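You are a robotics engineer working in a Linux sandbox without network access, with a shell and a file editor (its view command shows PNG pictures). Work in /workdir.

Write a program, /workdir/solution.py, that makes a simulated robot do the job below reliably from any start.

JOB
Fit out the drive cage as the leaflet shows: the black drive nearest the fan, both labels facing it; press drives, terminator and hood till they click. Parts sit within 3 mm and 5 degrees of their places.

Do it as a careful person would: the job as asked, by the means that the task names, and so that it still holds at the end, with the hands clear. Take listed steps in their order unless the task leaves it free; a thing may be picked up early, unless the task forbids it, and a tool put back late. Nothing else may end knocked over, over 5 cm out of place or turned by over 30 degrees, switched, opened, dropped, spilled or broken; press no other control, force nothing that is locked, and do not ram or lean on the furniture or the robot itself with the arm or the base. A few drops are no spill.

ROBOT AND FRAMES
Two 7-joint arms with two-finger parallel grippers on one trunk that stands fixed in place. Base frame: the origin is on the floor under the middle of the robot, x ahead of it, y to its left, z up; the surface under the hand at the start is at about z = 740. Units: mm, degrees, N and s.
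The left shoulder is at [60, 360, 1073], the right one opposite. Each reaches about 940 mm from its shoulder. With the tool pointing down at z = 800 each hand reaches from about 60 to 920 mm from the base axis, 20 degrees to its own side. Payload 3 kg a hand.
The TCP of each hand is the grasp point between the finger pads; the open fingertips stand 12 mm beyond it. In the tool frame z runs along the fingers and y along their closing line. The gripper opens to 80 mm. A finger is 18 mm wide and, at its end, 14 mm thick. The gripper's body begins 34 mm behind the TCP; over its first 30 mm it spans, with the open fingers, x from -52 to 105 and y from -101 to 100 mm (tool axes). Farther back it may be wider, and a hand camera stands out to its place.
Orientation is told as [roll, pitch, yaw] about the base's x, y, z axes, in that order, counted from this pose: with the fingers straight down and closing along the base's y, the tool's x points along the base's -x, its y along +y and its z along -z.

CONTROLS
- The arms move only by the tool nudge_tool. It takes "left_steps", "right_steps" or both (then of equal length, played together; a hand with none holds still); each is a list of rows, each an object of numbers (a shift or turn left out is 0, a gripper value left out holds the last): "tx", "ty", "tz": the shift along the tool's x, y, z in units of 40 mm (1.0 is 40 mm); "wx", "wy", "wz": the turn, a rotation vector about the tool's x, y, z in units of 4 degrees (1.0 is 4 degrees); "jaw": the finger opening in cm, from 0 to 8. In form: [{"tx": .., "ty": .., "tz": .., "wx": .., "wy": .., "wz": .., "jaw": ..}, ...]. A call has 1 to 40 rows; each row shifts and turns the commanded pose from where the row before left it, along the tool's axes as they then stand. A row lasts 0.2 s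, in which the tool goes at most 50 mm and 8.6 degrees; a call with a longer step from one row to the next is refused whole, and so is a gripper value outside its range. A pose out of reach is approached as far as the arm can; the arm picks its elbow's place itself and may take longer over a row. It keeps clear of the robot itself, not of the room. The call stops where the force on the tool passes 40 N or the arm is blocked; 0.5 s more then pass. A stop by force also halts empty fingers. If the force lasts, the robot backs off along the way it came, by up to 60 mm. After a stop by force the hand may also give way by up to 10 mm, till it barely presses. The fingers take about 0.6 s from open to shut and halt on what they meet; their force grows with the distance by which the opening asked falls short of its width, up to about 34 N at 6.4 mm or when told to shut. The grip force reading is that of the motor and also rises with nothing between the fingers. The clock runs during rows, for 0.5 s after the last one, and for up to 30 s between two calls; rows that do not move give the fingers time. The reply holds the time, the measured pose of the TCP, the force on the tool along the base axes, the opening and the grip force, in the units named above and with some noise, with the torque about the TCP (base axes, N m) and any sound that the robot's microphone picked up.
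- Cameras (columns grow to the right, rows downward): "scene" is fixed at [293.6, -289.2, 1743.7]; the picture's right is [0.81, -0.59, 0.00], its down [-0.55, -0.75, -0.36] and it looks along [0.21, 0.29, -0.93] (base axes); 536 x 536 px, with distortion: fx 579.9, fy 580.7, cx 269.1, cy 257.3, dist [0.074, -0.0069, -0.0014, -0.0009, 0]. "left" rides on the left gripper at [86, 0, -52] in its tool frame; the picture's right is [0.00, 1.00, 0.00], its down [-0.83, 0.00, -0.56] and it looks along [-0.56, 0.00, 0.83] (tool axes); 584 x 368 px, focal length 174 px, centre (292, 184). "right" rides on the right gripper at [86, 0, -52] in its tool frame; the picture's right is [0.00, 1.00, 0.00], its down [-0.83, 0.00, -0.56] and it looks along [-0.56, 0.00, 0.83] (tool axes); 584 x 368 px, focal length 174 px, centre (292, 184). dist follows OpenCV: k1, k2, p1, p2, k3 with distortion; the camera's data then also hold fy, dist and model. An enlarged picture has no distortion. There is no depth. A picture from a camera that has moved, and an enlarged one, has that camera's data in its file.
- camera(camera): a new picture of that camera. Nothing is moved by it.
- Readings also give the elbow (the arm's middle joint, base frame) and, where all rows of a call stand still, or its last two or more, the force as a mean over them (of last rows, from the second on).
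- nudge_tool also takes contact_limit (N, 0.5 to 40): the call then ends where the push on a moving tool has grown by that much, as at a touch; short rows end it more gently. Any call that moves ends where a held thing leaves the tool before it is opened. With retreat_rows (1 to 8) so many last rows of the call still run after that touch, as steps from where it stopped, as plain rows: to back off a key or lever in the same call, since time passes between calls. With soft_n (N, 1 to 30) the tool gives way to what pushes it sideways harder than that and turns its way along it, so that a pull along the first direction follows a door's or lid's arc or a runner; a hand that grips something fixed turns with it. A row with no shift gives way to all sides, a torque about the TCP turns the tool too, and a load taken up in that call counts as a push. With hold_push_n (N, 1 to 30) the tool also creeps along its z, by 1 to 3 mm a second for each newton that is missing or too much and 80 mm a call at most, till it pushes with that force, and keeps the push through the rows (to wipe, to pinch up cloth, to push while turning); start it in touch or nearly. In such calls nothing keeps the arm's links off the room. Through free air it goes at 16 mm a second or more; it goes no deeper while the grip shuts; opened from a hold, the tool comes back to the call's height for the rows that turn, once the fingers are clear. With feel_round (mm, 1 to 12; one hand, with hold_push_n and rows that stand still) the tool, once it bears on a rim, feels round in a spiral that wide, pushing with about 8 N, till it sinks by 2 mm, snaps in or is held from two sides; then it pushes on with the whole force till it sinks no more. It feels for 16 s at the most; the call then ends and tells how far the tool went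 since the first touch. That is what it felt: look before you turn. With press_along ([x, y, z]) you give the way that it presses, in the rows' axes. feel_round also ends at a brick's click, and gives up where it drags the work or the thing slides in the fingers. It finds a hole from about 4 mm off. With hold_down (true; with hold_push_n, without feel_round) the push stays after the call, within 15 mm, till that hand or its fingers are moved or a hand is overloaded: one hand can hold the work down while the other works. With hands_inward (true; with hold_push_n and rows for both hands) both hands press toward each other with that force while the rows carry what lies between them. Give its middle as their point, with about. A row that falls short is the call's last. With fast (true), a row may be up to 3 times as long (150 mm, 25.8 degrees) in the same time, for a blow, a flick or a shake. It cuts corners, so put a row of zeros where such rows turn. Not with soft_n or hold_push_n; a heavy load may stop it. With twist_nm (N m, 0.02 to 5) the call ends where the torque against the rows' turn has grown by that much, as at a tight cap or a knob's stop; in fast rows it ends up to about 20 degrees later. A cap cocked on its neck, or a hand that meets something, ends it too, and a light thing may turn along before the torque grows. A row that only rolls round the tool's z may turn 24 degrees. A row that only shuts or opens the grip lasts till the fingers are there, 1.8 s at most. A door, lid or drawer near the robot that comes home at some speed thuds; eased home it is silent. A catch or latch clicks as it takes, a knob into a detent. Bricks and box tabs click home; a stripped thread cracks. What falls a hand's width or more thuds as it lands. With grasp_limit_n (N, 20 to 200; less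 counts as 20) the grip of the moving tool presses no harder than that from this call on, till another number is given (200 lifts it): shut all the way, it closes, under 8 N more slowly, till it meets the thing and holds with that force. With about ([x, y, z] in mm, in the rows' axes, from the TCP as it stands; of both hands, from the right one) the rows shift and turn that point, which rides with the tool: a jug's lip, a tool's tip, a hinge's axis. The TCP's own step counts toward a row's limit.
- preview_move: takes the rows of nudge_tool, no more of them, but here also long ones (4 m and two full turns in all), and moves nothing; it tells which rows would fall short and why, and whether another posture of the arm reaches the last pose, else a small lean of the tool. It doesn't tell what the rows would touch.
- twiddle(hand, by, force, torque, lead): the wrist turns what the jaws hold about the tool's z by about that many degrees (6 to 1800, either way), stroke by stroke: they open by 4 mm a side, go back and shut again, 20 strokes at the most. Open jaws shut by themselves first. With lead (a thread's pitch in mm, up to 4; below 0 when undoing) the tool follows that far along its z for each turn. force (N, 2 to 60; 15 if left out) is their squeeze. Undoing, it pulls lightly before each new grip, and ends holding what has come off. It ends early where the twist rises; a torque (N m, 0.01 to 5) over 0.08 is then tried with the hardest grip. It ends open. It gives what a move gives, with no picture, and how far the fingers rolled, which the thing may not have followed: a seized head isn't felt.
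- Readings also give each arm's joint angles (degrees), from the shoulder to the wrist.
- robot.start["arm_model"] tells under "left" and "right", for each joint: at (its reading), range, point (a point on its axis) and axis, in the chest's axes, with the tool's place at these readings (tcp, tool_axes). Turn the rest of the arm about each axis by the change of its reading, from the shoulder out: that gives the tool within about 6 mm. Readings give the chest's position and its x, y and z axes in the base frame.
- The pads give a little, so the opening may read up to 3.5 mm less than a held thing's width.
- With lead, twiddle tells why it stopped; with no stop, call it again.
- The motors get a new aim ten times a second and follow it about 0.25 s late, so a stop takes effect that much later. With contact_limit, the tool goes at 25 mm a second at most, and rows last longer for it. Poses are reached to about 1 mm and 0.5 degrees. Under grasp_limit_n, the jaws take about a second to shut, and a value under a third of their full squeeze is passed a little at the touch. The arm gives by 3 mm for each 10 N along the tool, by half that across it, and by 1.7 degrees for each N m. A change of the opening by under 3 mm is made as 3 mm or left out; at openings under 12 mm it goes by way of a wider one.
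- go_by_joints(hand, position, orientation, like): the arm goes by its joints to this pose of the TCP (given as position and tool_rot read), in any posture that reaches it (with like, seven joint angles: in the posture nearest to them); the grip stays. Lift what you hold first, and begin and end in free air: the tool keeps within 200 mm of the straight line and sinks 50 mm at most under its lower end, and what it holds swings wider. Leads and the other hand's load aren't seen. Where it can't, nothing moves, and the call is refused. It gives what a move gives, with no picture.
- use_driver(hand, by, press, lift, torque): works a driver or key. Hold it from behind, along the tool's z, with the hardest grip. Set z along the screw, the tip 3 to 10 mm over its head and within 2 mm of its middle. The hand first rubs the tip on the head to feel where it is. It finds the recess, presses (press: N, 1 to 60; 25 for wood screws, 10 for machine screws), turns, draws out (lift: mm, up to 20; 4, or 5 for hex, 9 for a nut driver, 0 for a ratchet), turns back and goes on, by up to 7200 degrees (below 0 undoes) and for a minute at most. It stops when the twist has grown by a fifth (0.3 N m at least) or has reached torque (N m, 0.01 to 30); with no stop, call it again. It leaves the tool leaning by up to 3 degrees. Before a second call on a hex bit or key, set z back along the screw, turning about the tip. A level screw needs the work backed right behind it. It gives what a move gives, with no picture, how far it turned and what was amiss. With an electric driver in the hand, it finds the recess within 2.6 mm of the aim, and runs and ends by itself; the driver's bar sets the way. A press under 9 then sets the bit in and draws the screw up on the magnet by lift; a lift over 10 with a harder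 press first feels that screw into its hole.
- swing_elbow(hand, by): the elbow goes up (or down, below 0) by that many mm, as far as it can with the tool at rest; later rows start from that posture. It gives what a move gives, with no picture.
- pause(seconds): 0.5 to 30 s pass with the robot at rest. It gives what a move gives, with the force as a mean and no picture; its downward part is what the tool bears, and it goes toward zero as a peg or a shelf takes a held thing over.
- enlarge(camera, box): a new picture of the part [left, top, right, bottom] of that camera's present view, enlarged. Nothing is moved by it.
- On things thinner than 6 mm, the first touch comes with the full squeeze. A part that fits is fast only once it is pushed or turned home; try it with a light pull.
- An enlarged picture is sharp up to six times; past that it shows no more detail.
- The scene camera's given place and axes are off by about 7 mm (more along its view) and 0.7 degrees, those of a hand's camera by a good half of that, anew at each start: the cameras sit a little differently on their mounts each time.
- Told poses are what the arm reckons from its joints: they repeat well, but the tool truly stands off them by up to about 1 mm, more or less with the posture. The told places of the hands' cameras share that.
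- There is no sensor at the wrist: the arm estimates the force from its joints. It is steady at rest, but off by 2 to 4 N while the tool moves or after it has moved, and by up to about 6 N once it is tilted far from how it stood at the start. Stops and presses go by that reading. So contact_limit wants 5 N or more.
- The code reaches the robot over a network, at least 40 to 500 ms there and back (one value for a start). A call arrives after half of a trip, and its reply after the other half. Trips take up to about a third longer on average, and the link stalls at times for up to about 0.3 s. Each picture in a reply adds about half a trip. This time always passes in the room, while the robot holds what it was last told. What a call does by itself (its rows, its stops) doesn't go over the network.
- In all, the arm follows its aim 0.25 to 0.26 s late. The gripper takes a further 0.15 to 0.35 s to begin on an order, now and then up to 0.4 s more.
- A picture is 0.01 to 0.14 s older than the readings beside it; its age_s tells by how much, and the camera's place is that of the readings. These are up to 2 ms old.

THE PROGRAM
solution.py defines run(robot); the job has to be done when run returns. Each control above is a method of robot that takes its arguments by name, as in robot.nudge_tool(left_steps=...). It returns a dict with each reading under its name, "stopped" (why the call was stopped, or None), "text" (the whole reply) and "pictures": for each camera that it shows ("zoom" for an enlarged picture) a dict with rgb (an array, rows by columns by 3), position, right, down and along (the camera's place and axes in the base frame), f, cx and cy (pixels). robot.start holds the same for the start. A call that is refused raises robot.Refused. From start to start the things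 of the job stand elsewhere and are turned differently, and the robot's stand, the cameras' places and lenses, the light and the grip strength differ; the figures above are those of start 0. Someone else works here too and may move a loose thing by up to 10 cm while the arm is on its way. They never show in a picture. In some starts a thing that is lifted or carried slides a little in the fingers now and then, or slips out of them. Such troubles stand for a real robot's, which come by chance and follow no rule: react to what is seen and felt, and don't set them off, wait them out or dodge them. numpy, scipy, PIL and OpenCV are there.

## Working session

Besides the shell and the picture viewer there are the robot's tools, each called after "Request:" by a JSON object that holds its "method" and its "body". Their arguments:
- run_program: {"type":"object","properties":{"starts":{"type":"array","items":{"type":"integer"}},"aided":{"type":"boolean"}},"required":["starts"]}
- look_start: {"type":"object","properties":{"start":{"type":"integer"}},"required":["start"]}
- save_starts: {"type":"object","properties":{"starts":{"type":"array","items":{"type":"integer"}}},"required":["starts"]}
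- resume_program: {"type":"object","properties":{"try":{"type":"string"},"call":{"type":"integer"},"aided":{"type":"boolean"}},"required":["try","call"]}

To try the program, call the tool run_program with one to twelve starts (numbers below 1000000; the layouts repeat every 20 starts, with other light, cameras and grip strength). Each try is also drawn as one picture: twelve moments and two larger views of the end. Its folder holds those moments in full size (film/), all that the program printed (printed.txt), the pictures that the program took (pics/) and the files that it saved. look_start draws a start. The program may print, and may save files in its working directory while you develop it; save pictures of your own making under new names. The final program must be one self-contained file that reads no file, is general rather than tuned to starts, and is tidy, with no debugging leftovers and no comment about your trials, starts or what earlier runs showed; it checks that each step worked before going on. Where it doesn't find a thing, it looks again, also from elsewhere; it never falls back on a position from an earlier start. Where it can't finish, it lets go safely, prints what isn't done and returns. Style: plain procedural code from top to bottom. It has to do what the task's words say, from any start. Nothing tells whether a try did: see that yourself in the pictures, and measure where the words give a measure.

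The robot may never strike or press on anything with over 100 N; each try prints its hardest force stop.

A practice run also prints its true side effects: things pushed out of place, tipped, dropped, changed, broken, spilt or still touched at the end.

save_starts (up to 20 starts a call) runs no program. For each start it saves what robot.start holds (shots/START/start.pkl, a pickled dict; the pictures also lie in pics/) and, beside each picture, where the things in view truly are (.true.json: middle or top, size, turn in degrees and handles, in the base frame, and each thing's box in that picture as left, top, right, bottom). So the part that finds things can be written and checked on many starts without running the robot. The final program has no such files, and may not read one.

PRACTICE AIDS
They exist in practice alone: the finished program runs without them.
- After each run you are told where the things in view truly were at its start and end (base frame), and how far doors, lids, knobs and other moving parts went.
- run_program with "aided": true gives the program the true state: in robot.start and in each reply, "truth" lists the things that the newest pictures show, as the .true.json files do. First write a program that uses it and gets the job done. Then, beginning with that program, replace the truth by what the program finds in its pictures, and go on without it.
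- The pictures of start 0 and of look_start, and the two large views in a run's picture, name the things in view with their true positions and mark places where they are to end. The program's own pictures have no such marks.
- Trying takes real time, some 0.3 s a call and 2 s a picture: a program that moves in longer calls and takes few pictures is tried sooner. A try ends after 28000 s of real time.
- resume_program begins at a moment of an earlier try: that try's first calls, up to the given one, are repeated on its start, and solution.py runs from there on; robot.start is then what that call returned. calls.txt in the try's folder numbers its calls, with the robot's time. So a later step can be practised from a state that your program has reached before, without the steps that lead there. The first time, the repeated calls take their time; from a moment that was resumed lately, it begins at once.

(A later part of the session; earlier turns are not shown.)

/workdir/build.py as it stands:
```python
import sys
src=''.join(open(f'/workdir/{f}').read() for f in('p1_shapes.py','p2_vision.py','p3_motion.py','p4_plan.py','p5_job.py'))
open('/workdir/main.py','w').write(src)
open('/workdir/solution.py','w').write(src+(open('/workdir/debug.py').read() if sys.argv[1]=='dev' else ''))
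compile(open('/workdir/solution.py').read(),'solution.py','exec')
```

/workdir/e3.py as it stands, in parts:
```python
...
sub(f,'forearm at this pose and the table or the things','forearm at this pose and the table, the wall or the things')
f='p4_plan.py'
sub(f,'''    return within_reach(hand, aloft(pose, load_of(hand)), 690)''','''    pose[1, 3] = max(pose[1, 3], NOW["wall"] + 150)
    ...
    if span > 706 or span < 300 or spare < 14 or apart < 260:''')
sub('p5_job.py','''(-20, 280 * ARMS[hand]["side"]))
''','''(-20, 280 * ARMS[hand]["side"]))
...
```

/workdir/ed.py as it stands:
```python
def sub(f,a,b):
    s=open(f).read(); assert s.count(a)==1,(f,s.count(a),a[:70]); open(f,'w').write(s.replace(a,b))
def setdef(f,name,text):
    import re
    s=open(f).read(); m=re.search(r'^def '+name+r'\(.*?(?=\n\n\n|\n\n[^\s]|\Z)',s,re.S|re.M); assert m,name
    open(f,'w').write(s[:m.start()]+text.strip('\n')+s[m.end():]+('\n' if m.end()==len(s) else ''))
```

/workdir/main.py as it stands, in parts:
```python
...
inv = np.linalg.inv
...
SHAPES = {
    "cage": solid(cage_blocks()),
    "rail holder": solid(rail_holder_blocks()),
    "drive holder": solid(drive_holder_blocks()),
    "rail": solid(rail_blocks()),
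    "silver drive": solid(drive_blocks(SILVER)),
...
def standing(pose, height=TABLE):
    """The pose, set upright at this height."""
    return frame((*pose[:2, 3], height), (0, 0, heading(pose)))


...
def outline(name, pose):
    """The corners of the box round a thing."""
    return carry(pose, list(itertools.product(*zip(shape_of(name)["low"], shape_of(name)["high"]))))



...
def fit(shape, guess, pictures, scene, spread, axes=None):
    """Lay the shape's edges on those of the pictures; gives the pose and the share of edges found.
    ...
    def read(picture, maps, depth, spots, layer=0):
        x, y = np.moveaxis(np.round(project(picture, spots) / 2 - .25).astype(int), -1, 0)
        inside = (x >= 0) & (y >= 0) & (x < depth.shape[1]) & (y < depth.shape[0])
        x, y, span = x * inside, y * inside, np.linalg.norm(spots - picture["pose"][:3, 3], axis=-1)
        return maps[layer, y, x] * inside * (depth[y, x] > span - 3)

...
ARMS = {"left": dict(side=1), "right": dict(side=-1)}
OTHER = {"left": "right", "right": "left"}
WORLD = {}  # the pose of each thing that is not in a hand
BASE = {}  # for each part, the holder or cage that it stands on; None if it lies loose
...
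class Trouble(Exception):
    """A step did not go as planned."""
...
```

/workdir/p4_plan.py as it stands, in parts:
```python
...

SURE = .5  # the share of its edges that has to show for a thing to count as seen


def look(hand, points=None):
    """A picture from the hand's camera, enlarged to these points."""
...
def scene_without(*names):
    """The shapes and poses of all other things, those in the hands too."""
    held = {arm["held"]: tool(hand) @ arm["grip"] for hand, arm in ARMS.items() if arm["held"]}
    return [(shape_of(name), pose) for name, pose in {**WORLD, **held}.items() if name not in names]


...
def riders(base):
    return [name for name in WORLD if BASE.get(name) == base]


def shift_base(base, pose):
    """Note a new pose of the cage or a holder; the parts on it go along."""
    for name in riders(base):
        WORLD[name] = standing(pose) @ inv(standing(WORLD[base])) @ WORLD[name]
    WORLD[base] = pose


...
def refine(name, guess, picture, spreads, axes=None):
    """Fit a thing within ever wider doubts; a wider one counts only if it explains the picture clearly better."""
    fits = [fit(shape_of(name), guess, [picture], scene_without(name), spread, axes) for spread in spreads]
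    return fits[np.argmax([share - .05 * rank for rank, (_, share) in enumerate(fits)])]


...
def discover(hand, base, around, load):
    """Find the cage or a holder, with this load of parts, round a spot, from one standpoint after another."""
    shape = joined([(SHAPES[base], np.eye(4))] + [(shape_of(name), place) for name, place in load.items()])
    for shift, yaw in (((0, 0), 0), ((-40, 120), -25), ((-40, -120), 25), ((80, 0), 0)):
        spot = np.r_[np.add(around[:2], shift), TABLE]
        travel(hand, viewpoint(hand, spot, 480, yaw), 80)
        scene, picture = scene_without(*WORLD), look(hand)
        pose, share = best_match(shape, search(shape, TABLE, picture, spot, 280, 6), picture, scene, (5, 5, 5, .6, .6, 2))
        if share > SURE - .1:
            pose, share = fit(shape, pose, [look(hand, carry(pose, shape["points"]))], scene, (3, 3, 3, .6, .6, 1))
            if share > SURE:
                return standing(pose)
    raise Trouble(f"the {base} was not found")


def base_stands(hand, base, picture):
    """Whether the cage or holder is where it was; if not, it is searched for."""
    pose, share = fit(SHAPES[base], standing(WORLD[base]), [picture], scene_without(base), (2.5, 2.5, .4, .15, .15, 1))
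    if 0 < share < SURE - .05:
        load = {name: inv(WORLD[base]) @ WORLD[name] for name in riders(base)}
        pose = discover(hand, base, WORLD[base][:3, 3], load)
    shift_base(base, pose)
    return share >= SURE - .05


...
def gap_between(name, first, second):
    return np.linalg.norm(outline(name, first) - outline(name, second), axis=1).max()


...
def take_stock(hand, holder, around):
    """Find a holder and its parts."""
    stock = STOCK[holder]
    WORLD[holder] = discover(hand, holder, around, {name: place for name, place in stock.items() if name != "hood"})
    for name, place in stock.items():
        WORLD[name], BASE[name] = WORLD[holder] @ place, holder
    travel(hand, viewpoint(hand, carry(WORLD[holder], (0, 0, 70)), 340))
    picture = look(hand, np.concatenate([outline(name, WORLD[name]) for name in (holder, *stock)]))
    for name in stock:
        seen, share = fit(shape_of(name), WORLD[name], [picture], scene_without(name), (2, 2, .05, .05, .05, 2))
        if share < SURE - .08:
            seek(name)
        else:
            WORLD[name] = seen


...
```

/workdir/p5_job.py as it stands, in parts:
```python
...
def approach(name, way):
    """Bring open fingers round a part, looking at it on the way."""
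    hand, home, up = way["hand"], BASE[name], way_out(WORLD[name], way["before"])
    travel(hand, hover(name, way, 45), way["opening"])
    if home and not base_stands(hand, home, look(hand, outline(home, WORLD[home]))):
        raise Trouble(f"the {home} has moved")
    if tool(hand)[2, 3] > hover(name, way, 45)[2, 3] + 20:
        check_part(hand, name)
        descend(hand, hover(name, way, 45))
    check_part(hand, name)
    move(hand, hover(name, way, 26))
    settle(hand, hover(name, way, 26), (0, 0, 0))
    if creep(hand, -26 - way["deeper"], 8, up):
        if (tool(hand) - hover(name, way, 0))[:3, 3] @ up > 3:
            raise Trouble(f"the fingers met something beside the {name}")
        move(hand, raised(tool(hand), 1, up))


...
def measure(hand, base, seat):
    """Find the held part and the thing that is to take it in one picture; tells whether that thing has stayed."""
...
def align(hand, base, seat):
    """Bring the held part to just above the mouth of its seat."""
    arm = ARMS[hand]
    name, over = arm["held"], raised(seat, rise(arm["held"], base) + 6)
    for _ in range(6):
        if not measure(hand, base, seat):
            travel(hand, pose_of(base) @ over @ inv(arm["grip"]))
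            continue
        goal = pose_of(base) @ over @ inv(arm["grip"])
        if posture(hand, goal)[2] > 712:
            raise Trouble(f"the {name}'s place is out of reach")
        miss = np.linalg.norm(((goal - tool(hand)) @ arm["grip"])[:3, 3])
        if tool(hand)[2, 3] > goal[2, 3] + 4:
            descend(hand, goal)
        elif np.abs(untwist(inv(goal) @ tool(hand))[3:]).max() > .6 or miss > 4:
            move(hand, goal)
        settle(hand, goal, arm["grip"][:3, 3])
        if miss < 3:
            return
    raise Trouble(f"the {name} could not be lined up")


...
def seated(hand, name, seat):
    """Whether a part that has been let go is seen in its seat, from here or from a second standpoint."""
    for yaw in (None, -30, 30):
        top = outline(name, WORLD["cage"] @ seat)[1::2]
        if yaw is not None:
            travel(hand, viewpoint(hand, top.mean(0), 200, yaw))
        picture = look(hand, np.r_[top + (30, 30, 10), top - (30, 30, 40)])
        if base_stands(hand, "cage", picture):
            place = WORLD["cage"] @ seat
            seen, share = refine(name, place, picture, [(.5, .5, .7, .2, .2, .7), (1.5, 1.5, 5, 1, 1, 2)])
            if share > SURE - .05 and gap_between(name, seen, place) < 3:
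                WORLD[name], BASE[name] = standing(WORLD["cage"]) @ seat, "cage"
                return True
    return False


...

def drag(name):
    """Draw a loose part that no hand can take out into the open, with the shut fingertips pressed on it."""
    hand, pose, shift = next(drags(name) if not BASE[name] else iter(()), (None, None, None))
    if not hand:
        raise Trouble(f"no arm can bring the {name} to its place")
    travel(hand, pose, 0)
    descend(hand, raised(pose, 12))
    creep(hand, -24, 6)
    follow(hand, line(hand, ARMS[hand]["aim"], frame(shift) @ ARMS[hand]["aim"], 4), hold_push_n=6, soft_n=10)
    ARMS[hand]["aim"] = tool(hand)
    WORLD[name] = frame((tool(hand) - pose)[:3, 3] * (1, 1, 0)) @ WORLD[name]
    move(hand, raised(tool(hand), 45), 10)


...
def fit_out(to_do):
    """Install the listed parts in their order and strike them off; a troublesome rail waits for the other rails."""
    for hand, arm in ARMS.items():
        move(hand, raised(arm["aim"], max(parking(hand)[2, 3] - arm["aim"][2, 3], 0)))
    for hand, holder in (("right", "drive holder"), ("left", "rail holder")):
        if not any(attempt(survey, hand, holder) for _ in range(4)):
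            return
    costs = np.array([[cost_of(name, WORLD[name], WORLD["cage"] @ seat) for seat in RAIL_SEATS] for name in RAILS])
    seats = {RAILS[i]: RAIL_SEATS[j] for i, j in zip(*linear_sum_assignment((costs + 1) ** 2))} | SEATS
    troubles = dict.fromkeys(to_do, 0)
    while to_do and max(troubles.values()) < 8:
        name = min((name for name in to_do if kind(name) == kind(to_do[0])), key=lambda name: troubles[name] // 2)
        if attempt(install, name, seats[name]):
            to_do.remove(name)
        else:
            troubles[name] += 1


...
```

View /workdir/v/m.png

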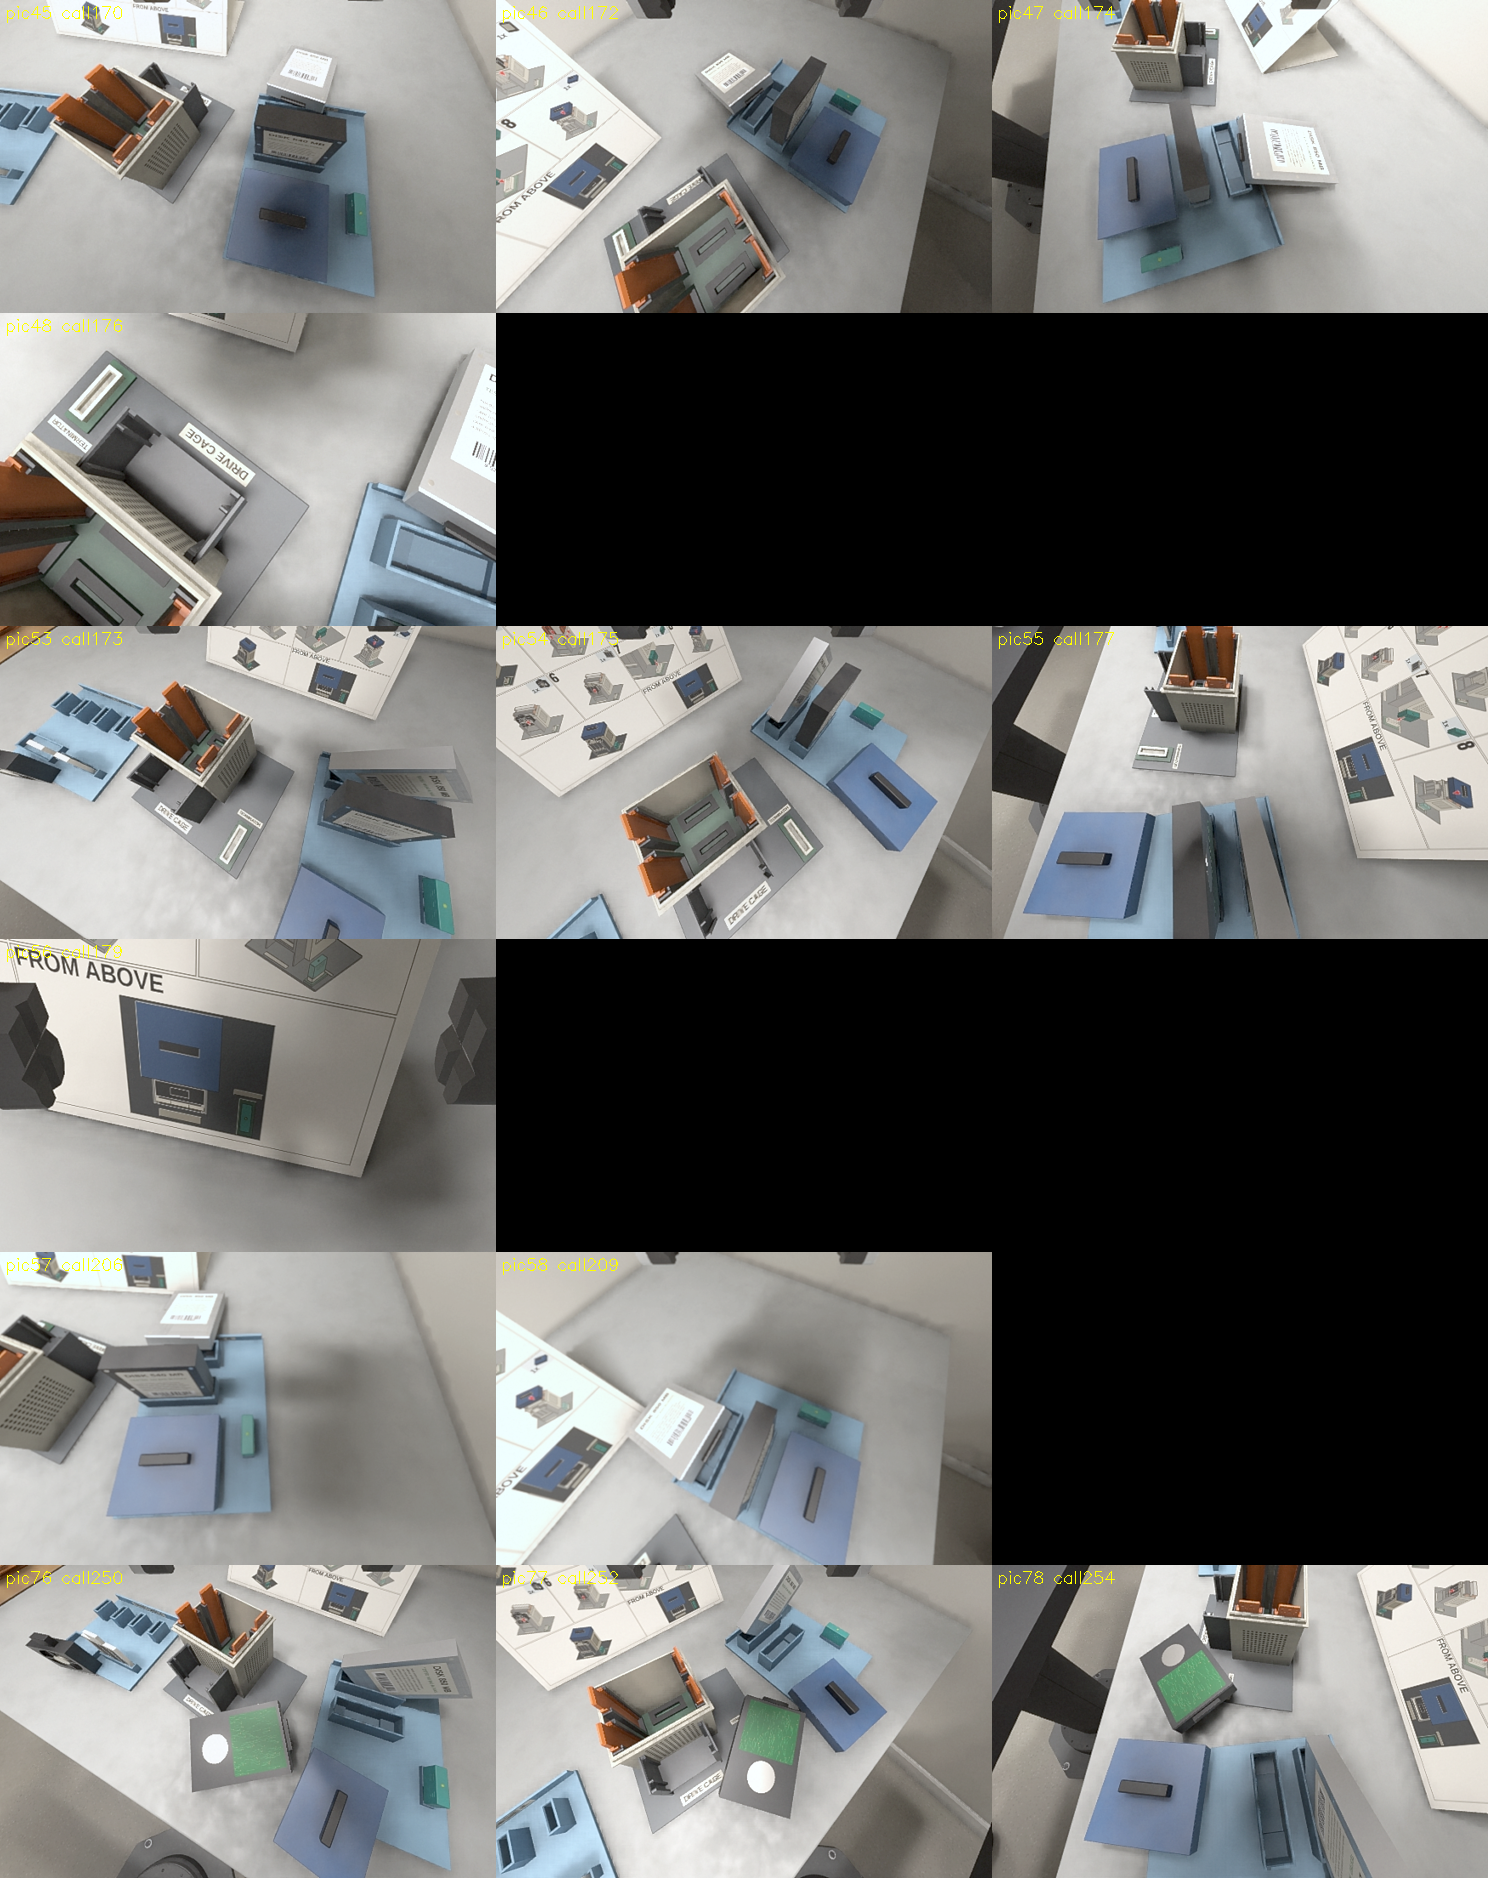

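```bash
cd /workdir && cat > e.py <<'EOF'
from ed import *
setdef('p4_plan.py','base_stands','''
def base_stands(base, picture):
    """Whether the cage or a holder shows about where it was; if so, its pose is brought up to date."""
    spread = (2.5, 2.5, .4, .15, .15, 1)
    pose, share = fit(SHAPES[base], standing(WORLD[base]), [picture], scene_without(base), spread)
    if share > FAIR:
        shift_base(base, pose)
    return share > FAIR


def find_again(hand, base):
    """Search for the cage or a holder that may have been moved; a loaded hand leaves the cage to the other one."""
    searcher = OTHER[hand] if ARMS[hand]["held"] and base == "cage" else hand
    load = {name: inv(WORLD[base]) @ WORLD[name] for name in riders(base)}
    pose = discover(searcher, base, WORLD[base][:3, 3], load)
    if gap_between(base, pose, WORLD[base]) > 4:
        shift_base(base, pose)
''')
sub('p4_plan.py','''SURE = .5  # the share of its edges that has to show for a thing to count as seen
''','''# The share of its edges that has to show for a thing to count as seen: anywhere, where it is expected, and at least.
SURE, FAIR, FAINT = .5, .45, .42
''')
s=open('p4_plan.py').read().replace('SURE - .08','FAINT').replace('SURE - .1','FAINT');open('p4_plan.py','w').write(s)
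sub('p5_job.py','''    if home and not base_stands(hand, home, look(hand, outline(home, WORLD[home]))):
        raise''','''    if home and not base_stands(home, look(hand, outline(home, WORLD[home]))):
        find_again(hand, home)
        raise''')
sub('p5_job.py','''base_stands(hand, base, picture)''','''base_stands(base, picture)''')
sub('p5_job.py','''    for _ in range(6):
        if not measure(hand, base, seat):
            travel''','''    searched = False
    for _ in range(6):
        if not measure(hand, base, seat) and not searched:
            find_again(hand, base)
            searched = True
            travel''')
sub('p5_job.py','''        if base_stands(hand, "cage", picture):
            place = WORLD["cage"] @ seat
            seen, share = refine(name, place, picture, [(.5, .5, .7, .2, .2, .7), (1.5, 1.5, 5, 1, 1, 2)])
            if share > SURE - .05 and gap_between(name, seen, place) < 3:
                WORLD[name], BASE[name] = standing(WORLD["cage"]) @ seat, "cage"
                return True
''','''        if not base_stands("cage", picture):
            find_again(hand, "cage")
            continue
        place = WORLD["cage"] @ seat
        seen, share = refine(name, place, picture, [(.5, .5, .7, .2, .2, .7), (1.5, 1.5, 5, 1, 1, 2)])
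        if share > FAIR and gap_between(name, seen, place) < 3:
            WORLD[name], BASE[name] = standing(WORLD["cage"]) @ seat, "cage"
            return True
''')
sub('p5_job.py','SURE - .05','FAIR')
sub('p5_job.py','''            drag(name)
            continue
''','''            drag(name)
            raise Trouble(f"the {name} lay where no hand could take it")
''')
sub('p5_job.py','max(troubles.values()) < 8','max(troubles.values()) < 10')
EOF
python3 e.py && grep -n "SURE\|base_stands" p4_plan.py p5_job.py
```

```text
p4_plan.py:6:SURE, FAIR, FAINT = .5, .45, .42
p4_plan.py:105:            if share > SURE:
p4_plan.py:110:def base_stands(base, picture):
p4_plan.py:134:    if share > SURE:
p4_plan.py:136:    if gap_between(name, before, seen) > 8 if share > SURE else BASE[name]:
p4_plan.py:152:        if share > SURE:
p4_plan.py:250:            if rating > (.3 if len(pictures) > 1 else SURE) and all(np.linalg.norm(middle - old) > 12 for old in tried):
p5_job.py:27:    if home and not base_stands(home, look(hand, outline(home, WORLD[home]))):
p5_job.py:78:    return not (base and in_sight) or base_stands(base, picture)
p5_job.py:167:        if not base_stands("cage", picture):
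```

```bash
cd /workdir && rm -f DROPS ONLY RESUME && python3 build.py dev
```

```text
(no output)
```

Request:
{"method": "run_program", "body": {"starts": [100,101,102,103,104,105,106,107,108,109,110,111], "aided": true}}

```text
start 100: the program ran to its end; ended at 776 s after 389 calls; force stops 0; side effects: none; picture: runs/031_start100/film.png
truly, at the start (base frame, mm): drive cage middle [627.0, -92.0, 812.0], turned 69.0 degrees; guide rail middle [594.0, 268.0, 823.0], turned 91.0 degrees; guide rail middle [595.0, 216.0, 823.0], turned 91.0 degrees; guide rail middle [596.0, 164.0, 823.0], turned -89.0 degrees; guide rail middle [597.0, 112.0, 823.0], turned -89.0 degrees; fan cassette middle [507.0, 240.0, 801.0], turned -89.0 degrees; dust filter middle [509.0, 136.0, 801.0], turned -89.0 degrees; silver disk drive middle [658.0, -334.0, 828.0], turned -93.0 degrees; black disk drive middle [598.0, -331.0, 828.0], turned -93.0 degrees; terminator middle [528.0, -429.0, 771.0], turned -93.0 degrees; cage hood middle [508.0, -326.0, 777.0], turned -93.0 degrees; drive holder middle [572.0, -359.0, 765.0], turned -93.0 degrees; rail holder middle [558.0, 189.0, 762.0], turned -89.0 degrees
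truly, at the end (base frame, mm): drive cage middle [627.0, -92.0, 812.0], turned 69.0 degrees; guide rail middle [547.0, -142.0, 833.0], turned -111.0 degrees; guide rail middle [630.0, -65.0, 833.0], turned 69.0 degrees; guide rail middle [584.0, -46.0, 833.0], turned 69.0 degrees; guide rail middle [593.0, -160.0, 833.0], turned -111.0 degrees; fan cassette middle [652.0, -127.0, 836.0], turned 69.0 degrees; dust filter middle [670.0, -134.0, 836.0], turned 69.0 degrees; silver disk drive middle [565.0, -95.0, 830.0], turned 69.0 degrees; black disk drive middle [612.0, -112.0, 830.0], turned 69.0 degrees; terminator middle [708.0, -34.0, 775.0], turned 69.0 degrees; cage hood middle [588.0, -103.0, 904.0], turned -111.0 degrees; drive holder middle [572.0, -359.0, 765.0], turned -93.0 degrees
The cage is fitted out.
real s 1342 pics 81 clicks 4

start 101: the program ran to its end; ended at 675 s after 343 calls; force stops 0; side effects: none; picture: runs/031_start101/film.png
truly, at the start (base frame, mm): drive cage middle [674.0, -81.0, 812.0], turned -91.0 degrees; guide rail middle [714.0, 266.0, 823.0], turned 83.0 degrees; guide rail middle [708.0, 215.0, 823.0], turned 83.0 degrees; guide rail middle [701.0, 163.0, 823.0], turned -97.0 degrees; guide rail middle [695.0, 112.0, 823.0], turned -97.0 degrees; fan cassette middle [623.0, 251.0, 801.0], turned -97.0 degrees; dust filter middle [611.0, 148.0, 801.0], turned -97.0 degrees; silver disk drive middle [742.0, -290.0, 828.0], turned -79.0 degrees; black disk drive middle [683.0, -302.0, 828.0], turned -79.0 degrees; terminator middle [640.0, -415.0, 771.0], turned -79.0 degrees; cage hood middle [557.0, -288.0, 775.0], turned -79.0 degrees; rail holder middle [667.0, 194.0, 762.0], turned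 -97.0 degrees; drive holder middle [665.0, -336.0, 765.0], turned -79.0 degrees
truly, at the end (base frame, mm): drive cage middle [674.0, -81.0, 812.0], turned -91.0 degrees; guide rail middle [733.0, -6.0, 833.0], turned 89.0 degrees; guide rail middle [683.0, -5.0, 833.0], turned 89.0 degrees; guide rail middle [681.0, -108.0, 833.0], turned -91.0 degrees; guide rail middle [731.0, -108.0, 833.0], turned -91.0 degrees; fan cassette middle [639.0, -56.0, 836.0], turned -91.0 degrees; dust filter middle [620.0, -55.0, 836.0], turned -91.0 degrees; silver disk drive middle [732.0, -57.0, 830.0], turned -91.0 degrees; black disk drive middle [682.0, -56.0, 830.0], turned -91.0 degrees; terminator middle [618.0, -163.0, 774.0], turned -91.0 degrees; cage hood middle [707.0, -57.0, 904.0], turned -91.0 degrees
The cage is fitted out.
real s 1100 pics 80 clicks 4

start 102: the program ran to its end; ended at 615 s after 349 calls; force stops 0; side effects: none; picture: runs/031_start102/film.png
truly, at the start (base frame, mm): drive cage middle [693.0, -99.0, 812.0], turned -84.0 degrees; guide rail middle [708.0, 218.0, 823.0], turned 90.0 degrees; guide rail middle [708.0, 166.0, 823.0], turned 90.0 degrees; guide rail middle [708.0, 114.0, 823.0], turned -90.0 degrees; guide rail middle [708.0, 62.0, 823.0], turned -90.0 degrees; fan cassette middle [620.0, 192.0, 801.0], turned -90.0 degrees; dust filter middle [620.0, 88.0, 801.0], turned -90.0 degrees; silver disk drive middle [740.0, -354.0, 828.0], turned -97.0 degrees; black disk drive middle [681.0, -346.0, 828.0], turned -97.0 degrees; terminator middle [605.0, -440.0, 771.0], turned -97.0 degrees; cage hood middle [536.0, -333.0, 777.0], turned 72.0 degrees; rail holder middle [670.0, 140.0, 762.0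], turned -90.0 degrees; drive holder middle [653.0, -373.0, 765.0], turned -97.0 degrees
truly, at the end (base frame, mm): drive cage middle [693.0, -99.0, 812.0], turned -84.0 degrees; guide rail middle [742.0, -16.0, 833.0], turned 96.0 degrees; guide rail middle [692.0, -22.0, 833.0], turned 96.0 degrees; guide rail middle [703.0, -124.0, 833.0], turned -84.0 degrees; guide rail middle [753.0, -119.0, 833.0], turned -84.0 degrees; fan cassette middle [655.0, -77.0, 836.0], turned -84.0 degrees; dust filter middle [636.0, -79.0, 836.0], turned -84.0 degrees; silver disk drive middle [748.0, -68.0, 830.0], turned -84.0 degrees; black disk drive middle [698.0, -73.0, 830.0], turned -84.0 degrees; terminator middle [647.0, -187.0, 775.0], turned -85.0 degrees; cage hood middle [723.0, -70.0, 904.0], turned 96.0 degrees
The cage is fitted out.
real s 1101 pics 80 clicks 4

start 103: the program ran to its end; ended at 757 s after 392 calls; force stops 0; side effects: none; picture: runs/031_start103/film.png
truly, at the start (base frame, mm): drive cage middle [727.0, 30.0, 812.0], turned 74.0 degrees; guide rail middle [708.0, 368.0, 823.0], turned 90.0 degrees; guide rail middle [708.0, 316.0, 823.0], turned 90.0 degrees; guide rail middle [708.0, 264.0, 823.0], turned -90.0 degrees; guide rail middle [708.0, 212.0, 823.0], turned -90.0 degrees; fan cassette middle [620.0, 342.0, 801.0], turned -90.0 degrees; dust filter middle [620.0, 238.0, 801.0], turned -90.0 degrees; silver disk drive middle [774.0, -200.0, 828.0], turned -85.0 degrees; black disk drive middle [714.0, -206.0, 828.0], turned -85.0 degrees; terminator middle [660.0, -313.0, 771.0], turned -85.0 degrees; cage hood middle [625.0, -214.0, 777.0], turned -85.0 degrees; rail holder middle [670.0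, 290.0, 762.0], turned -90.0 degrees; drive holder middle [693.0, -238.0, 765.0], turned -85.0 degrees
truly, at the end (base frame, mm): drive cage middle [727.0, 30.0, 812.0], turned 74.0 degrees; guide rail middle [680.0, 71.0, 833.0], turned 74.0 degrees; guide rail middle [728.0, 57.0, 833.0], turned 74.0 degrees; guide rail middle [651.0, -28.0, 833.0], turned -106.0 degrees; guide rail middle [699.0, -42.0, 833.0], turned -106.0 degrees; fan cassette middle [754.0, -5.0, 836.0], turned 74.0 degrees; dust filter middle [773.0, -9.0, 836.0], turned 74.0 degrees; silver disk drive middle [665.0, 21.0, 830.0], turned 74.0 degrees; black disk drive middle [713.0, 7.0, 830.0], turned 73.0 degrees; terminator middle [802.0, 94.0, 774.0], turned 74.0 degrees; cage hood middle [689.0, 14.0, 904.0], turned -106.0 degrees
The cage is fitted out.
real s 1221 pics 81 clicks 4

start 104: the program ran to its end; ended at 747 s after 373 calls; force stops 0; side effects: none; picture: runs/031_start104/film.png
truly, at the start (base frame, mm): drive cage middle [574.0, -129.0, 812.0], turned -163.0 degrees; guide rail middle [592.0, 218.0, 823.0], turned 89.0 degrees; guide rail middle [591.0, 166.0, 823.0], turned 89.0 degrees; guide rail middle [590.0, 114.0, 823.0], turned -91.0 degrees; guide rail middle [589.0, 62.0, 823.0], turned -91.0 degrees; fan cassette middle [504.0, 194.0, 801.0], turned -91.0 degrees; dust filter middle [502.0, 90.0, 801.0], turned -91.0 degrees; silver disk drive middle [645.0, -357.0, 828.0], turned -95.0 degrees; black disk drive middle [585.0, -352.0, 828.0], turned -95.0 degrees; terminator middle [513.0, -449.0, 771.0], turned -95.0 degrees; cage hood middle [461.0, -342.0, 777.0], turned 13.0 degrees; drive holder middle [559.0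, -380.0, 765.0], turned -95.0 degrees; rail holder middle [553.0, 140.0, 762.0], turned -91.0 degrees
truly, at the end (base frame, mm): drive cage middle [574.0, -129.0, 812.0], turned -163.0 degrees; guide rail middle [550.0, -143.0, 833.0], turned -163.0 degrees; guide rail middle [565.0, -192.0, 833.0], turned -163.0 degrees; guide rail middle [649.0, -113.0, 833.0], turned 17.0 degrees; guide rail middle [663.0, -160.0, 833.0], turned 17.0 degrees; fan cassette middle [586.0, -88.0, 836.0], turned -162.0 degrees; dust filter middle [581.0, -69.0, 836.0], turned -163.0 degrees; silver disk drive middle [614.0, -176.0, 830.0], turned -162.0 degrees; black disk drive middle [600.0, -128.0, 830.0], turned -163.0 degrees; terminator middle [478.0, -101.0, 775.0], turned -163.0 degrees; cage hood middle [607.0, -152.0, 904.0], turned 17.0 degrees; drive holder middle [559.0, -380.0, 765.0], turned -95.0 degrees
The cage is fitted out.
real s 1178 pics 80 clicks 4

start 105: the program ran to its end; ended at 736 s after 390 calls; force stops 0; side effects: none; picture: runs/031_start105/film.png
truly, at the start (base frame, mm): drive cage middle [759.0, -144.0, 812.0], turned -12.0 degrees; guide rail middle [753.0, 218.0, 823.0], turned 88.0 degrees; guide rail middle [751.0, 166.0, 823.0], turned 88.0 degrees; guide rail middle [749.0, 114.0, 823.0], turned -92.0 degrees; guide rail middle [747.0, 62.0, 823.0], turned -92.0 degrees; fan cassette middle [664.0, 196.0, 801.0], turned -92.0 degrees; dust filter middle [660.0, 92.0, 801.0], turned -92.0 degrees; silver disk drive middle [806.0, -376.0, 828.0], turned -86.0 degrees; black disk drive middle [747.0, -380.0, 828.0], turned -86.0 degrees; terminator middle [690.0, -487.0, 771.0], turned -86.0 degrees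; cage hood middle [629.0, -379.0, 777.0], turned 105.0 degrees; rail holder middle [712.0, 142.0, 762.0], turned -92.0 degrees
truly, at the end (base frame, mm): drive cage middle [760.0, -144.0, 812.0], turned -12.0 degrees; guide rail middle [697.0, -72.0, 833.0], turned 167.0 degrees; guide rail middle [686.0, -121.0, 833.0], turned 168.0 degrees; guide rail middle [797.0, -94.0, 833.0], turned -12.0 degrees; guide rail middle [787.0, -143.0, 833.0], turned -12.0 degrees; fan cassette middle [727.0, -173.0, 836.0], turned -12.0 degrees; dust filter middle [723.0, -193.0, 836.0], turned -12.0 degrees; silver disk drive middle [747.0, -83.0, 830.0], turned -12.0 degrees; black disk drive middle [737.0, -132.0, 830.0], turned -12.0 degrees; terminator middle [829.0, -215.0, 774.0], turned -12.0 degrees; cage hood middle [742.0, -108.0, 904.0], turned -12.0 degrees
The cage is fitted out.
real s 1190 pics 87 clicks 4

start 106: the program ran to its end; ended at 635 s after 336 calls; force stops 0; side effects: none; picture: runs/031_start106/film.png
truly, at the start (base frame, mm): drive cage middle [605.0, -65.0, 812.0], turned -7.0 degrees; guide rail middle [594.0, 316.0, 823.0], turned 80.0 degrees; guide rail middle [585.0, 265.0, 823.0], turned 80.0 degrees; guide rail middle [575.0, 214.0, 823.0], turned -100.0 degrees; guide rail middle [566.0, 162.0, 823.0], turned -100.0 degrees; fan cassette middle [503.0, 306.0, 801.0], turned -100.0 degrees; dust filter middle [484.0, 204.0, 801.0], turned -100.0 degrees; silver disk drive middle [636.0, -258.0, 828.0], turned -90.0 degrees; black disk drive middle [576.0, -258.0, 828.0], turned -90.0 degrees; terminator middle [511.0, -360.0, 771.0], turned -90.0 degrees; cage hood middle [486.0, -257.0, 777.0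], turned -90.0 degrees; drive holder middle [551.0, -288.0, 765.0], turned -90.0 degrees; rail holder middle [543.0, 246.0, 762.0], turned -100.0 degrees; drive cage leaflet middle [897.0, -48.0, 873.0], turned -89.0 degrees
truly, at the end (base frame, mm): drive cage middle [605.0, -65.0, 812.0], turned -7.0 degrees; guide rail middle [632.0, -61.0, 833.0], turned -8.0 degrees; guide rail middle [638.0, -11.0, 833.0], turned -7.0 degrees; guide rail middle [530.0, -48.0, 833.0], turned 173.0 degrees; guide rail middle [536.0, 2.0, 833.0], turned 173.0 degrees; fan cassette middle [575.0, -97.0, 836.0], turned -7.0 degrees; dust filter middle [573.0, -116.0, 836.0], turned -7.0 degrees; silver disk drive middle [587.0, -5.0, 830.0], turned -7.0 degrees; black disk drive middle [581.0, -55.0, 830.0], turned -7.0 degrees; terminator middle [680.0, -130.0, 775.0], turned -8.0 degrees; cage hood middle [584.0, -30.0, 904.0], turned -7.0 degrees; drive holder middle [551.0, -288.0, 765.0], turned -90.0 degrees
The cage is fitted out.
real s 1121 pics 77 clicks 4

start 107: the program ran to its end; ended at 807 s after 432 calls; force stops 0; side effects: none; picture: runs/031_start107/film.png
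truly, at the start (base frame, mm): drive cage middle [580.0, -42.0, 812.0], turned -99.0 degrees; guide rail middle [608.0, 318.0, 823.0], turned 90.0 degrees; guide rail middle [608.0, 266.0, 823.0], turned 90.0 degrees; guide rail middle [608.0, 214.0, 823.0], turned -90.0 degrees; guide rail middle [608.0, 162.0, 823.0], turned -90.0 degrees; fan cassette middle [481.0, 262.0, 801.0], turned 102.0 degrees; dust filter middle [520.0, 188.0, 801.0], turned -90.0 degrees; silver disk drive middle [664.0, -272.0, 828.0], turned -85.0 degrees; black disk drive middle [604.0, -277.0, 828.0], turned -85.0 degrees; terminator middle [549.0, -384.0, 771.0], turned -85.0 degrees; cage hood middle [458.0, -262.0, 775.0], turned 175.0 degrees; rail holder middle [570.0, 240.0, 762.0], turned -90.0 degrees; drive holder middle [582.0, -309.0, 765.0], turned -85.0 degrees
truly, at the end (base frame, mm): drive cage middle [580.0, -42.0, 812.0], turned -99.0 degrees; guide rail middle [599.0, 33.0, 833.0], turned 81.0 degrees; guide rail middle [648.0, 25.0, 833.0], turned 81.0 degrees; guide rail middle [583.0, -69.0, 833.0], turned -99.0 degrees; guide rail middle [633.0, -76.0, 833.0], turned -99.0 degrees; fan cassette middle [548.0, -11.0, 836.0], turned -99.0 degrees; dust filter middle [530.0, -9.0, 836.0], turned -99.0 degrees; silver disk drive middle [640.0, -26.0, 830.0], turned -99.0 degrees; black disk drive middle [591.0, -18.0, 830.0], turned -99.0 degrees; terminator middle [513.0, -116.0, 774.0], turned -99.0 degrees; cage hood middle [615.0, -22.0, 904.0], turned 81.0 degrees; drive holder middle [582.0, -309.0, 765.0], turned -85.0 degrees
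The cage is fitted out.
real s 1294 pics 97 clicks 4

start 108: the program ran to its end; ended at 610 s after 357 calls; force stops 0; side effects: none; picture: runs/031_start108/film.png
truly, at the start (base frame, mm): drive cage middle [652.0, -72.0, 812.0], turned -78.0 degrees; guide rail middle [652.0, 268.0, 823.0], turned 81.0 degrees; guide rail middle [643.0, 217.0, 823.0], turned 81.0 degrees; guide rail middle [635.0, 166.0, 823.0], turned -99.0 degrees; guide rail middle [627.0, 114.0, 823.0], turned -99.0 degrees; fan cassette middle [561.0, 257.0, 801.0], turned -99.0 degrees; dust filter middle [544.0, 154.0, 801.0], turned -99.0 degrees; silver disk drive middle [685.0, -308.0, 828.0], turned -90.0 degrees; black disk drive middle [625.0, -308.0, 828.0], turned -90.0 degrees; terminator middle [562.0, -411.0, 771.0], turned -90.0 degrees; cage hood middle [515.0, -303.0, 777.0], turned 111.0 degrees; drive holder middle [601.0, -339.0, 765.0], turned -90.0 degrees; rail holder middle [602.0, 197.0, 762.0], turned -99.0 degrees
truly, at the end (base frame, mm): drive cage middle [652.0, -72.0, 812.0], turned -78.0 degrees; guide rail middle [643.0, 4.0, 833.0], turned 102.0 degrees; guide rail middle [692.0, 15.0, 833.0], turned 102.0 degrees; guide rail middle [664.0, -96.0, 833.0], turned -78.0 degrees; guide rail middle [714.0, -86.0, 833.0], turned -78.0 degrees; fan cassette middle [612.0, -54.0, 836.0], turned -78.0 degrees; dust filter middle [593.0, -59.0, 836.0], turned -78.0 degrees; silver disk drive middle [703.0, -36.0, 830.0], turned -78.0 degrees; black disk drive middle [654.0, -46.0, 830.0], turned -78.0 degrees; terminator middle [615.0, -164.0, 774.0], turned -79.0 degrees; cage hood middle [678.0, -41.0, 904.0], turned 102.0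 degrees; drive holder middle [601.0, -339.0, 765.0], turned -90.0 degrees
The cage is fitted out.
real s 1030 pics 80 clicks 4

start 109: the program ran to its end; ended at 705 s after 373 calls; force stops 0; side effects: none; picture: runs/031_start109/film.png
truly, at the start (base frame, mm): drive cage middle [619.0, 10.0, 812.0], turned 158.0 degrees; guide rail middle [586.0, 368.0, 823.0], turned 95.0 degrees; guide rail middle [591.0, 316.0, 823.0], turned 95.0 degrees; guide rail middle [596.0, 264.0, 823.0], turned -85.0 degrees; guide rail middle [601.0, 213.0, 823.0], turned -85.0 degrees; fan cassette middle [501.0, 334.0, 801.0], turned -85.0 degrees; dust filter middle [511.0, 230.0, 801.0], turned -85.0 degrees; silver disk drive middle [650.0, -221.0, 828.0], turned -86.0 degrees; black disk drive middle [590.0, -225.0, 828.0], turned -86.0 degrees; terminator middle [534.0, -332.0, 771.0], turned -86.0 degrees; cage hood middle [500.0, -245.0, 777.0], turned 95.0 degrees; rail holder middle [556.0, 287.0, 762.0], turned -85.0 degrees; drive holder middle [568.0, -257.0, 765.0], turned -86.0 degrees; drive cage leaflet middle [915.0, 122.0, 873.0], turned -91.0 degrees
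truly, at the end (base frame, mm): drive cage middle [619.0, 10.0, 812.0], turned 158.0 degrees; guide rail middle [668.0, -71.0, 833.0], turned -22.0 degrees; guide rail middle [687.0, -24.0, 833.0], turned -22.0 degrees; guide rail middle [591.0, 14.0, 833.0], turned 158.0 degrees; guide rail middle [573.0, -33.0, 833.0], turned 158.0 degrees; fan cassette middle [655.0, 34.0, 836.0], turned 158.0 degrees; dust filter middle [663.0, 52.0, 836.0], turned 158.0 degrees; silver disk drive middle [621.0, -52.0, 830.0], turned 158.0 degrees; black disk drive middle [639.0, -5.0, 830.0], turned 158.0 degrees; terminator middle [562.0, 92.0, 775.0], turned 158.0 degrees; cage hood middle [630.0, -29.0, 904.0], turned -22.0 degrees; drive holder middle [568.0, -257.0, 765.0], turned -86.0 degrees
The cage is fitted out.
real s 1229 pics 81 clicks 4

start 110: the program ran to its end; ended at 660 s after 356 calls; force stops 0; side effects: none; picture: runs/031_start110/film.png
truly, at the start (base frame, mm): drive cage middle [621.0, 80.0, 812.0], turned -101.0 degrees; guide rail middle [630.0, 420.0, 823.0], turned 97.0 degrees; guide rail middle [636.0, 369.0, 823.0], turned 97.0 degrees; guide rail middle [642.0, 317.0, 823.0], turned -83.0 degrees; guide rail middle [648.0, 265.0, 823.0], turned -83.0 degrees; fan cassette middle [545.0, 384.0, 801.0], turned -83.0 degrees; dust filter middle [557.0, 281.0, 801.0], turned -83.0 degrees; silver disk drive middle [718.0, -146.0, 828.0], turned -85.0 degrees; black disk drive middle [658.0, -151.0, 828.0], turned -85.0 degrees; terminator middle [603.0, -258.0, 771.0], turned -85.0 degrees; cage hood middle [528.0, -116.0, 775.0], turned -176.0 degrees; drive holder middle [636.0, -183.0, 765.0], turned -85.0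 degrees; rail holder middle [601.0, 338.0, 762.0], turned -83.0 degrees; drive cage leaflet middle [957.0, 28.0, 873.0], turned -88.0 degrees
truly, at the end (base frame, mm): drive cage middle [621.0, 80.0, 812.0], turned -101.0 degrees; guide rail middle [642.0, 153.0, 833.0], turned 80.0 degrees; guide rail middle [691.0, 144.0, 833.0], turned 79.0 degrees; guide rail middle [623.0, 52.0, 833.0], turned -101.0 degrees; guide rail middle [672.0, 43.0, 833.0], turned -101.0 degrees; fan cassette middle [590.0, 111.0, 836.0], turned -101.0 degrees; dust filter middle [572.0, 115.0, 836.0], turned -101.0 degrees; silver disk drive middle [682.0, 94.0, 830.0], turned -101.0 degrees; black disk drive middle [632.0, 103.0, 830.0], turned -101.0 degrees; terminator middle [552.0, 8.0, 775.0], turned -101.0 degrees; cage hood middle [657.0, 98.0, 904.0], turned 79.0 degrees; drive holder middle [637.0, -183.0, 765.0], turned -85.0 degrees
The cage is fitted out.
real s 1088 pics 80 clicks 4

start 111: the program ran to its end; ended at 669 s after 353 calls; force stops 0; side effects: none; picture: runs/031_start111/film.png
truly, at the start (base frame, mm): drive cage middle [682.0, -85.0, 812.0], turned 8.0 degrees; guide rail middle [653.0, 220.0, 823.0], turned 86.0 degrees; guide rail middle [649.0, 168.0, 823.0], turned 86.0 degrees; guide rail middle [646.0, 116.0, 823.0], turned -94.0 degrees; guide rail middle [642.0, 64.0, 823.0], turned -94.0 degrees; fan cassette middle [563.0, 200.0, 801.0], turned -94.0 degrees; dust filter middle [556.0, 96.0, 801.0], turned -94.0 degrees; silver disk drive middle [685.0, -320.0, 828.0], turned -93.0 degrees; black disk drive middle [625.0, -317.0, 828.0], turned -93.0 degrees; terminator middle [556.0, -416.0, 771.0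], turned -93.0 degrees; cage hood middle [535.0, -313.0, 777.0], turned -93.0 degrees; rail holder middle [609.0, 145.0, 762.0], turned -94.0 degrees; drive holder middle [599.0, -346.0, 765.0], turned -93.0 degrees
truly, at the end (base frame, mm): drive cage middle [682.0, -85.0, 812.0], turned 8.0 degrees; guide rail middle [700.0, -25.0, 833.0], turned 8.0 degrees; guide rail middle [598.0, -38.0, 833.0], turned -173.0 degrees; guide rail middle [605.0, -88.0, 833.0], turned -172.0 degrees; guide rail middle [707.0, -74.0, 833.0], turned 8.0 degrees; fan cassette middle [661.0, -124.0, 836.0], turned 8.0 degrees; dust filter middle [664.0, -143.0, 836.0], turned 8.0 degrees; silver disk drive middle [649.0, -32.0, 830.0], turned 8.0 degrees; black disk drive middle [656.0, -81.0, 830.0], turned 8.0 degrees; terminator middle [771.0, -128.0, 775.0], turned 7.0 degrees; cage hood middle [653.0, -57.0, 904.0], turned 8.0 degrees; drive holder middle [600.0, -346.0, 765.0], turned -93.0 degrees
The cage is fitted out.
real s 1105 pics 77 clicks 4
```

```bash
cd /workdir; python3 lg.py 031 0.5 | grep -v "^\[[0-9]*\] [a-z 1-4]*: . sink[ 0-9.-]*\(p* \*snapp* z[0-9.-]*\)\? ok$" | grep -v "cal\[" | cut -c1-600
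```

```text
## 031_start100 [389   776] PRINT real s 1342 pics 81 clicks 4
[275] terminator: {c0.0 w47 sk[0,0,0] [0,0] 'rail holder'} R sink -0.7 L sink 4.8pppppp *snappppp z-1.1 ok
## 031_start101 [343   674] PRINT real s 1100 pics 80 clicks 4
## 031_start102 [349   615] PRINT real s 1101 pics 80 clicks 4
[188] black drive: R sink 1.7ppp *snappppp z-0.01 #108:seat:black drive=0.45 #109:seat:black drive=0.45 ok
## 031_start103 [392   757] PRINT real s 1221 pics 81 clicks 4
[280] terminator: {c2.5 w16 sk[-0,-0,-0] [15,15] 'rail holder'} R sink -0.0 L sink 5.1ppppppp *snappppp z-0.84 ok
## 031_start104 [373   747] PRINT real s 1178 pics 80 clicks 4
[208] black drive: R sink 1.8pppp *snappppp z0.36 #108:seat:black drive=0.46 #109:seat:black drive=0.45 ok
## 031_start105 [390   736] PRINT real s 1190 pics 87 clicks 4
[60] rail 1: !!72[stopped in row 12 (left hand): the held thing left the tool; the commanded pose is now the measured one ] !72[ the rail 1 slipped out of the fingers]
[72] rail 1: <seek rail 1@72> found:err [-0.12 1.64 -0.17] tilt 1/1 at [753. 221. 823.] zrow [0.02 0. 1. ] L sink 0.0 ok
[214] black drive: R sink 1.2pppp *snappppp z0.11 #110:seat:black drive=0.44 #111:seat:black drive=0.45 #113:seat:black drive=0.49 #114:seat:black drive=0.49 ok
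[254] fan: R sink 3.5 #129:seat:fan=0.40 #130:seat:fan=0.42 ok
## 031_start106 [336   634] PRINT real s 1121 pics 77 clicks 4
[178] black drive: R sink 0.8pppp *snappppp z-0.59 #108:seat:black drive=0.36 #109:seat:black drive=0.44 ok
## 031_start107 [432   807] PRINT real s 1294 pics 97 clicks 4
[194] black drive: R sink 1.1ppppp *snappppp z-0.36 #109:seat:black drive=0.48 ok
[290] terminator: R !!309[stopped in row 10 (right hand): the held thing left the tool; the commanded pose is now the measured one {'hea] *thud !309[ the terminator slipped out of the fingers]
[309] terminator: <seek terminator@309> found:err [0.32 0.72 0.21] tilt 88/90 at [ 527. -476. 748.] zrow [ 1. -0. 0.03] {c11.5 w47 sk[0,0,0] [48,40] 'drive holder'} R sink -0.3 R sink 4.5ppppp *snappppp z-1.16 ok
## 031_start108 [357   610] PRINT real s 1030 pics 80 clicks 4
[191] black drive: R sink 1.3pppp *snappppp z0.08 #109:seat:black drive=0.49 ok
## 031_start109 [373   704] PRINT real s 1229 pics 81 clicks 4
[185] black drive: R sink 1.3ppppp *snappppp z0.01 #108:seat:black drive=0.48 #109:seat:black drive=0.44 ok
[323] hood: #159:chec:hood=0.36 !327[ the hood is not where it was]
[327] hood: <seek hood@327> found:err [ 0.15 -0.32 -0.67] tilt 0/0 at [ 500. -245. 776.] zrow [0.01 0. 1. ] R sink 1.3ppppp *snappppp z0.13 ok
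## 031_start110 [356   659] PRINT real s 1088 pics 80 clicks 4
## 031_start111 [353   669] PRINT real s 1105 pics 77 clicks 4
[189] black drive: R sink 1.1pppp *snappppp z-0.18 #108:seat:black drive=0.36 #109:seat:black drive=0.45 ok
```

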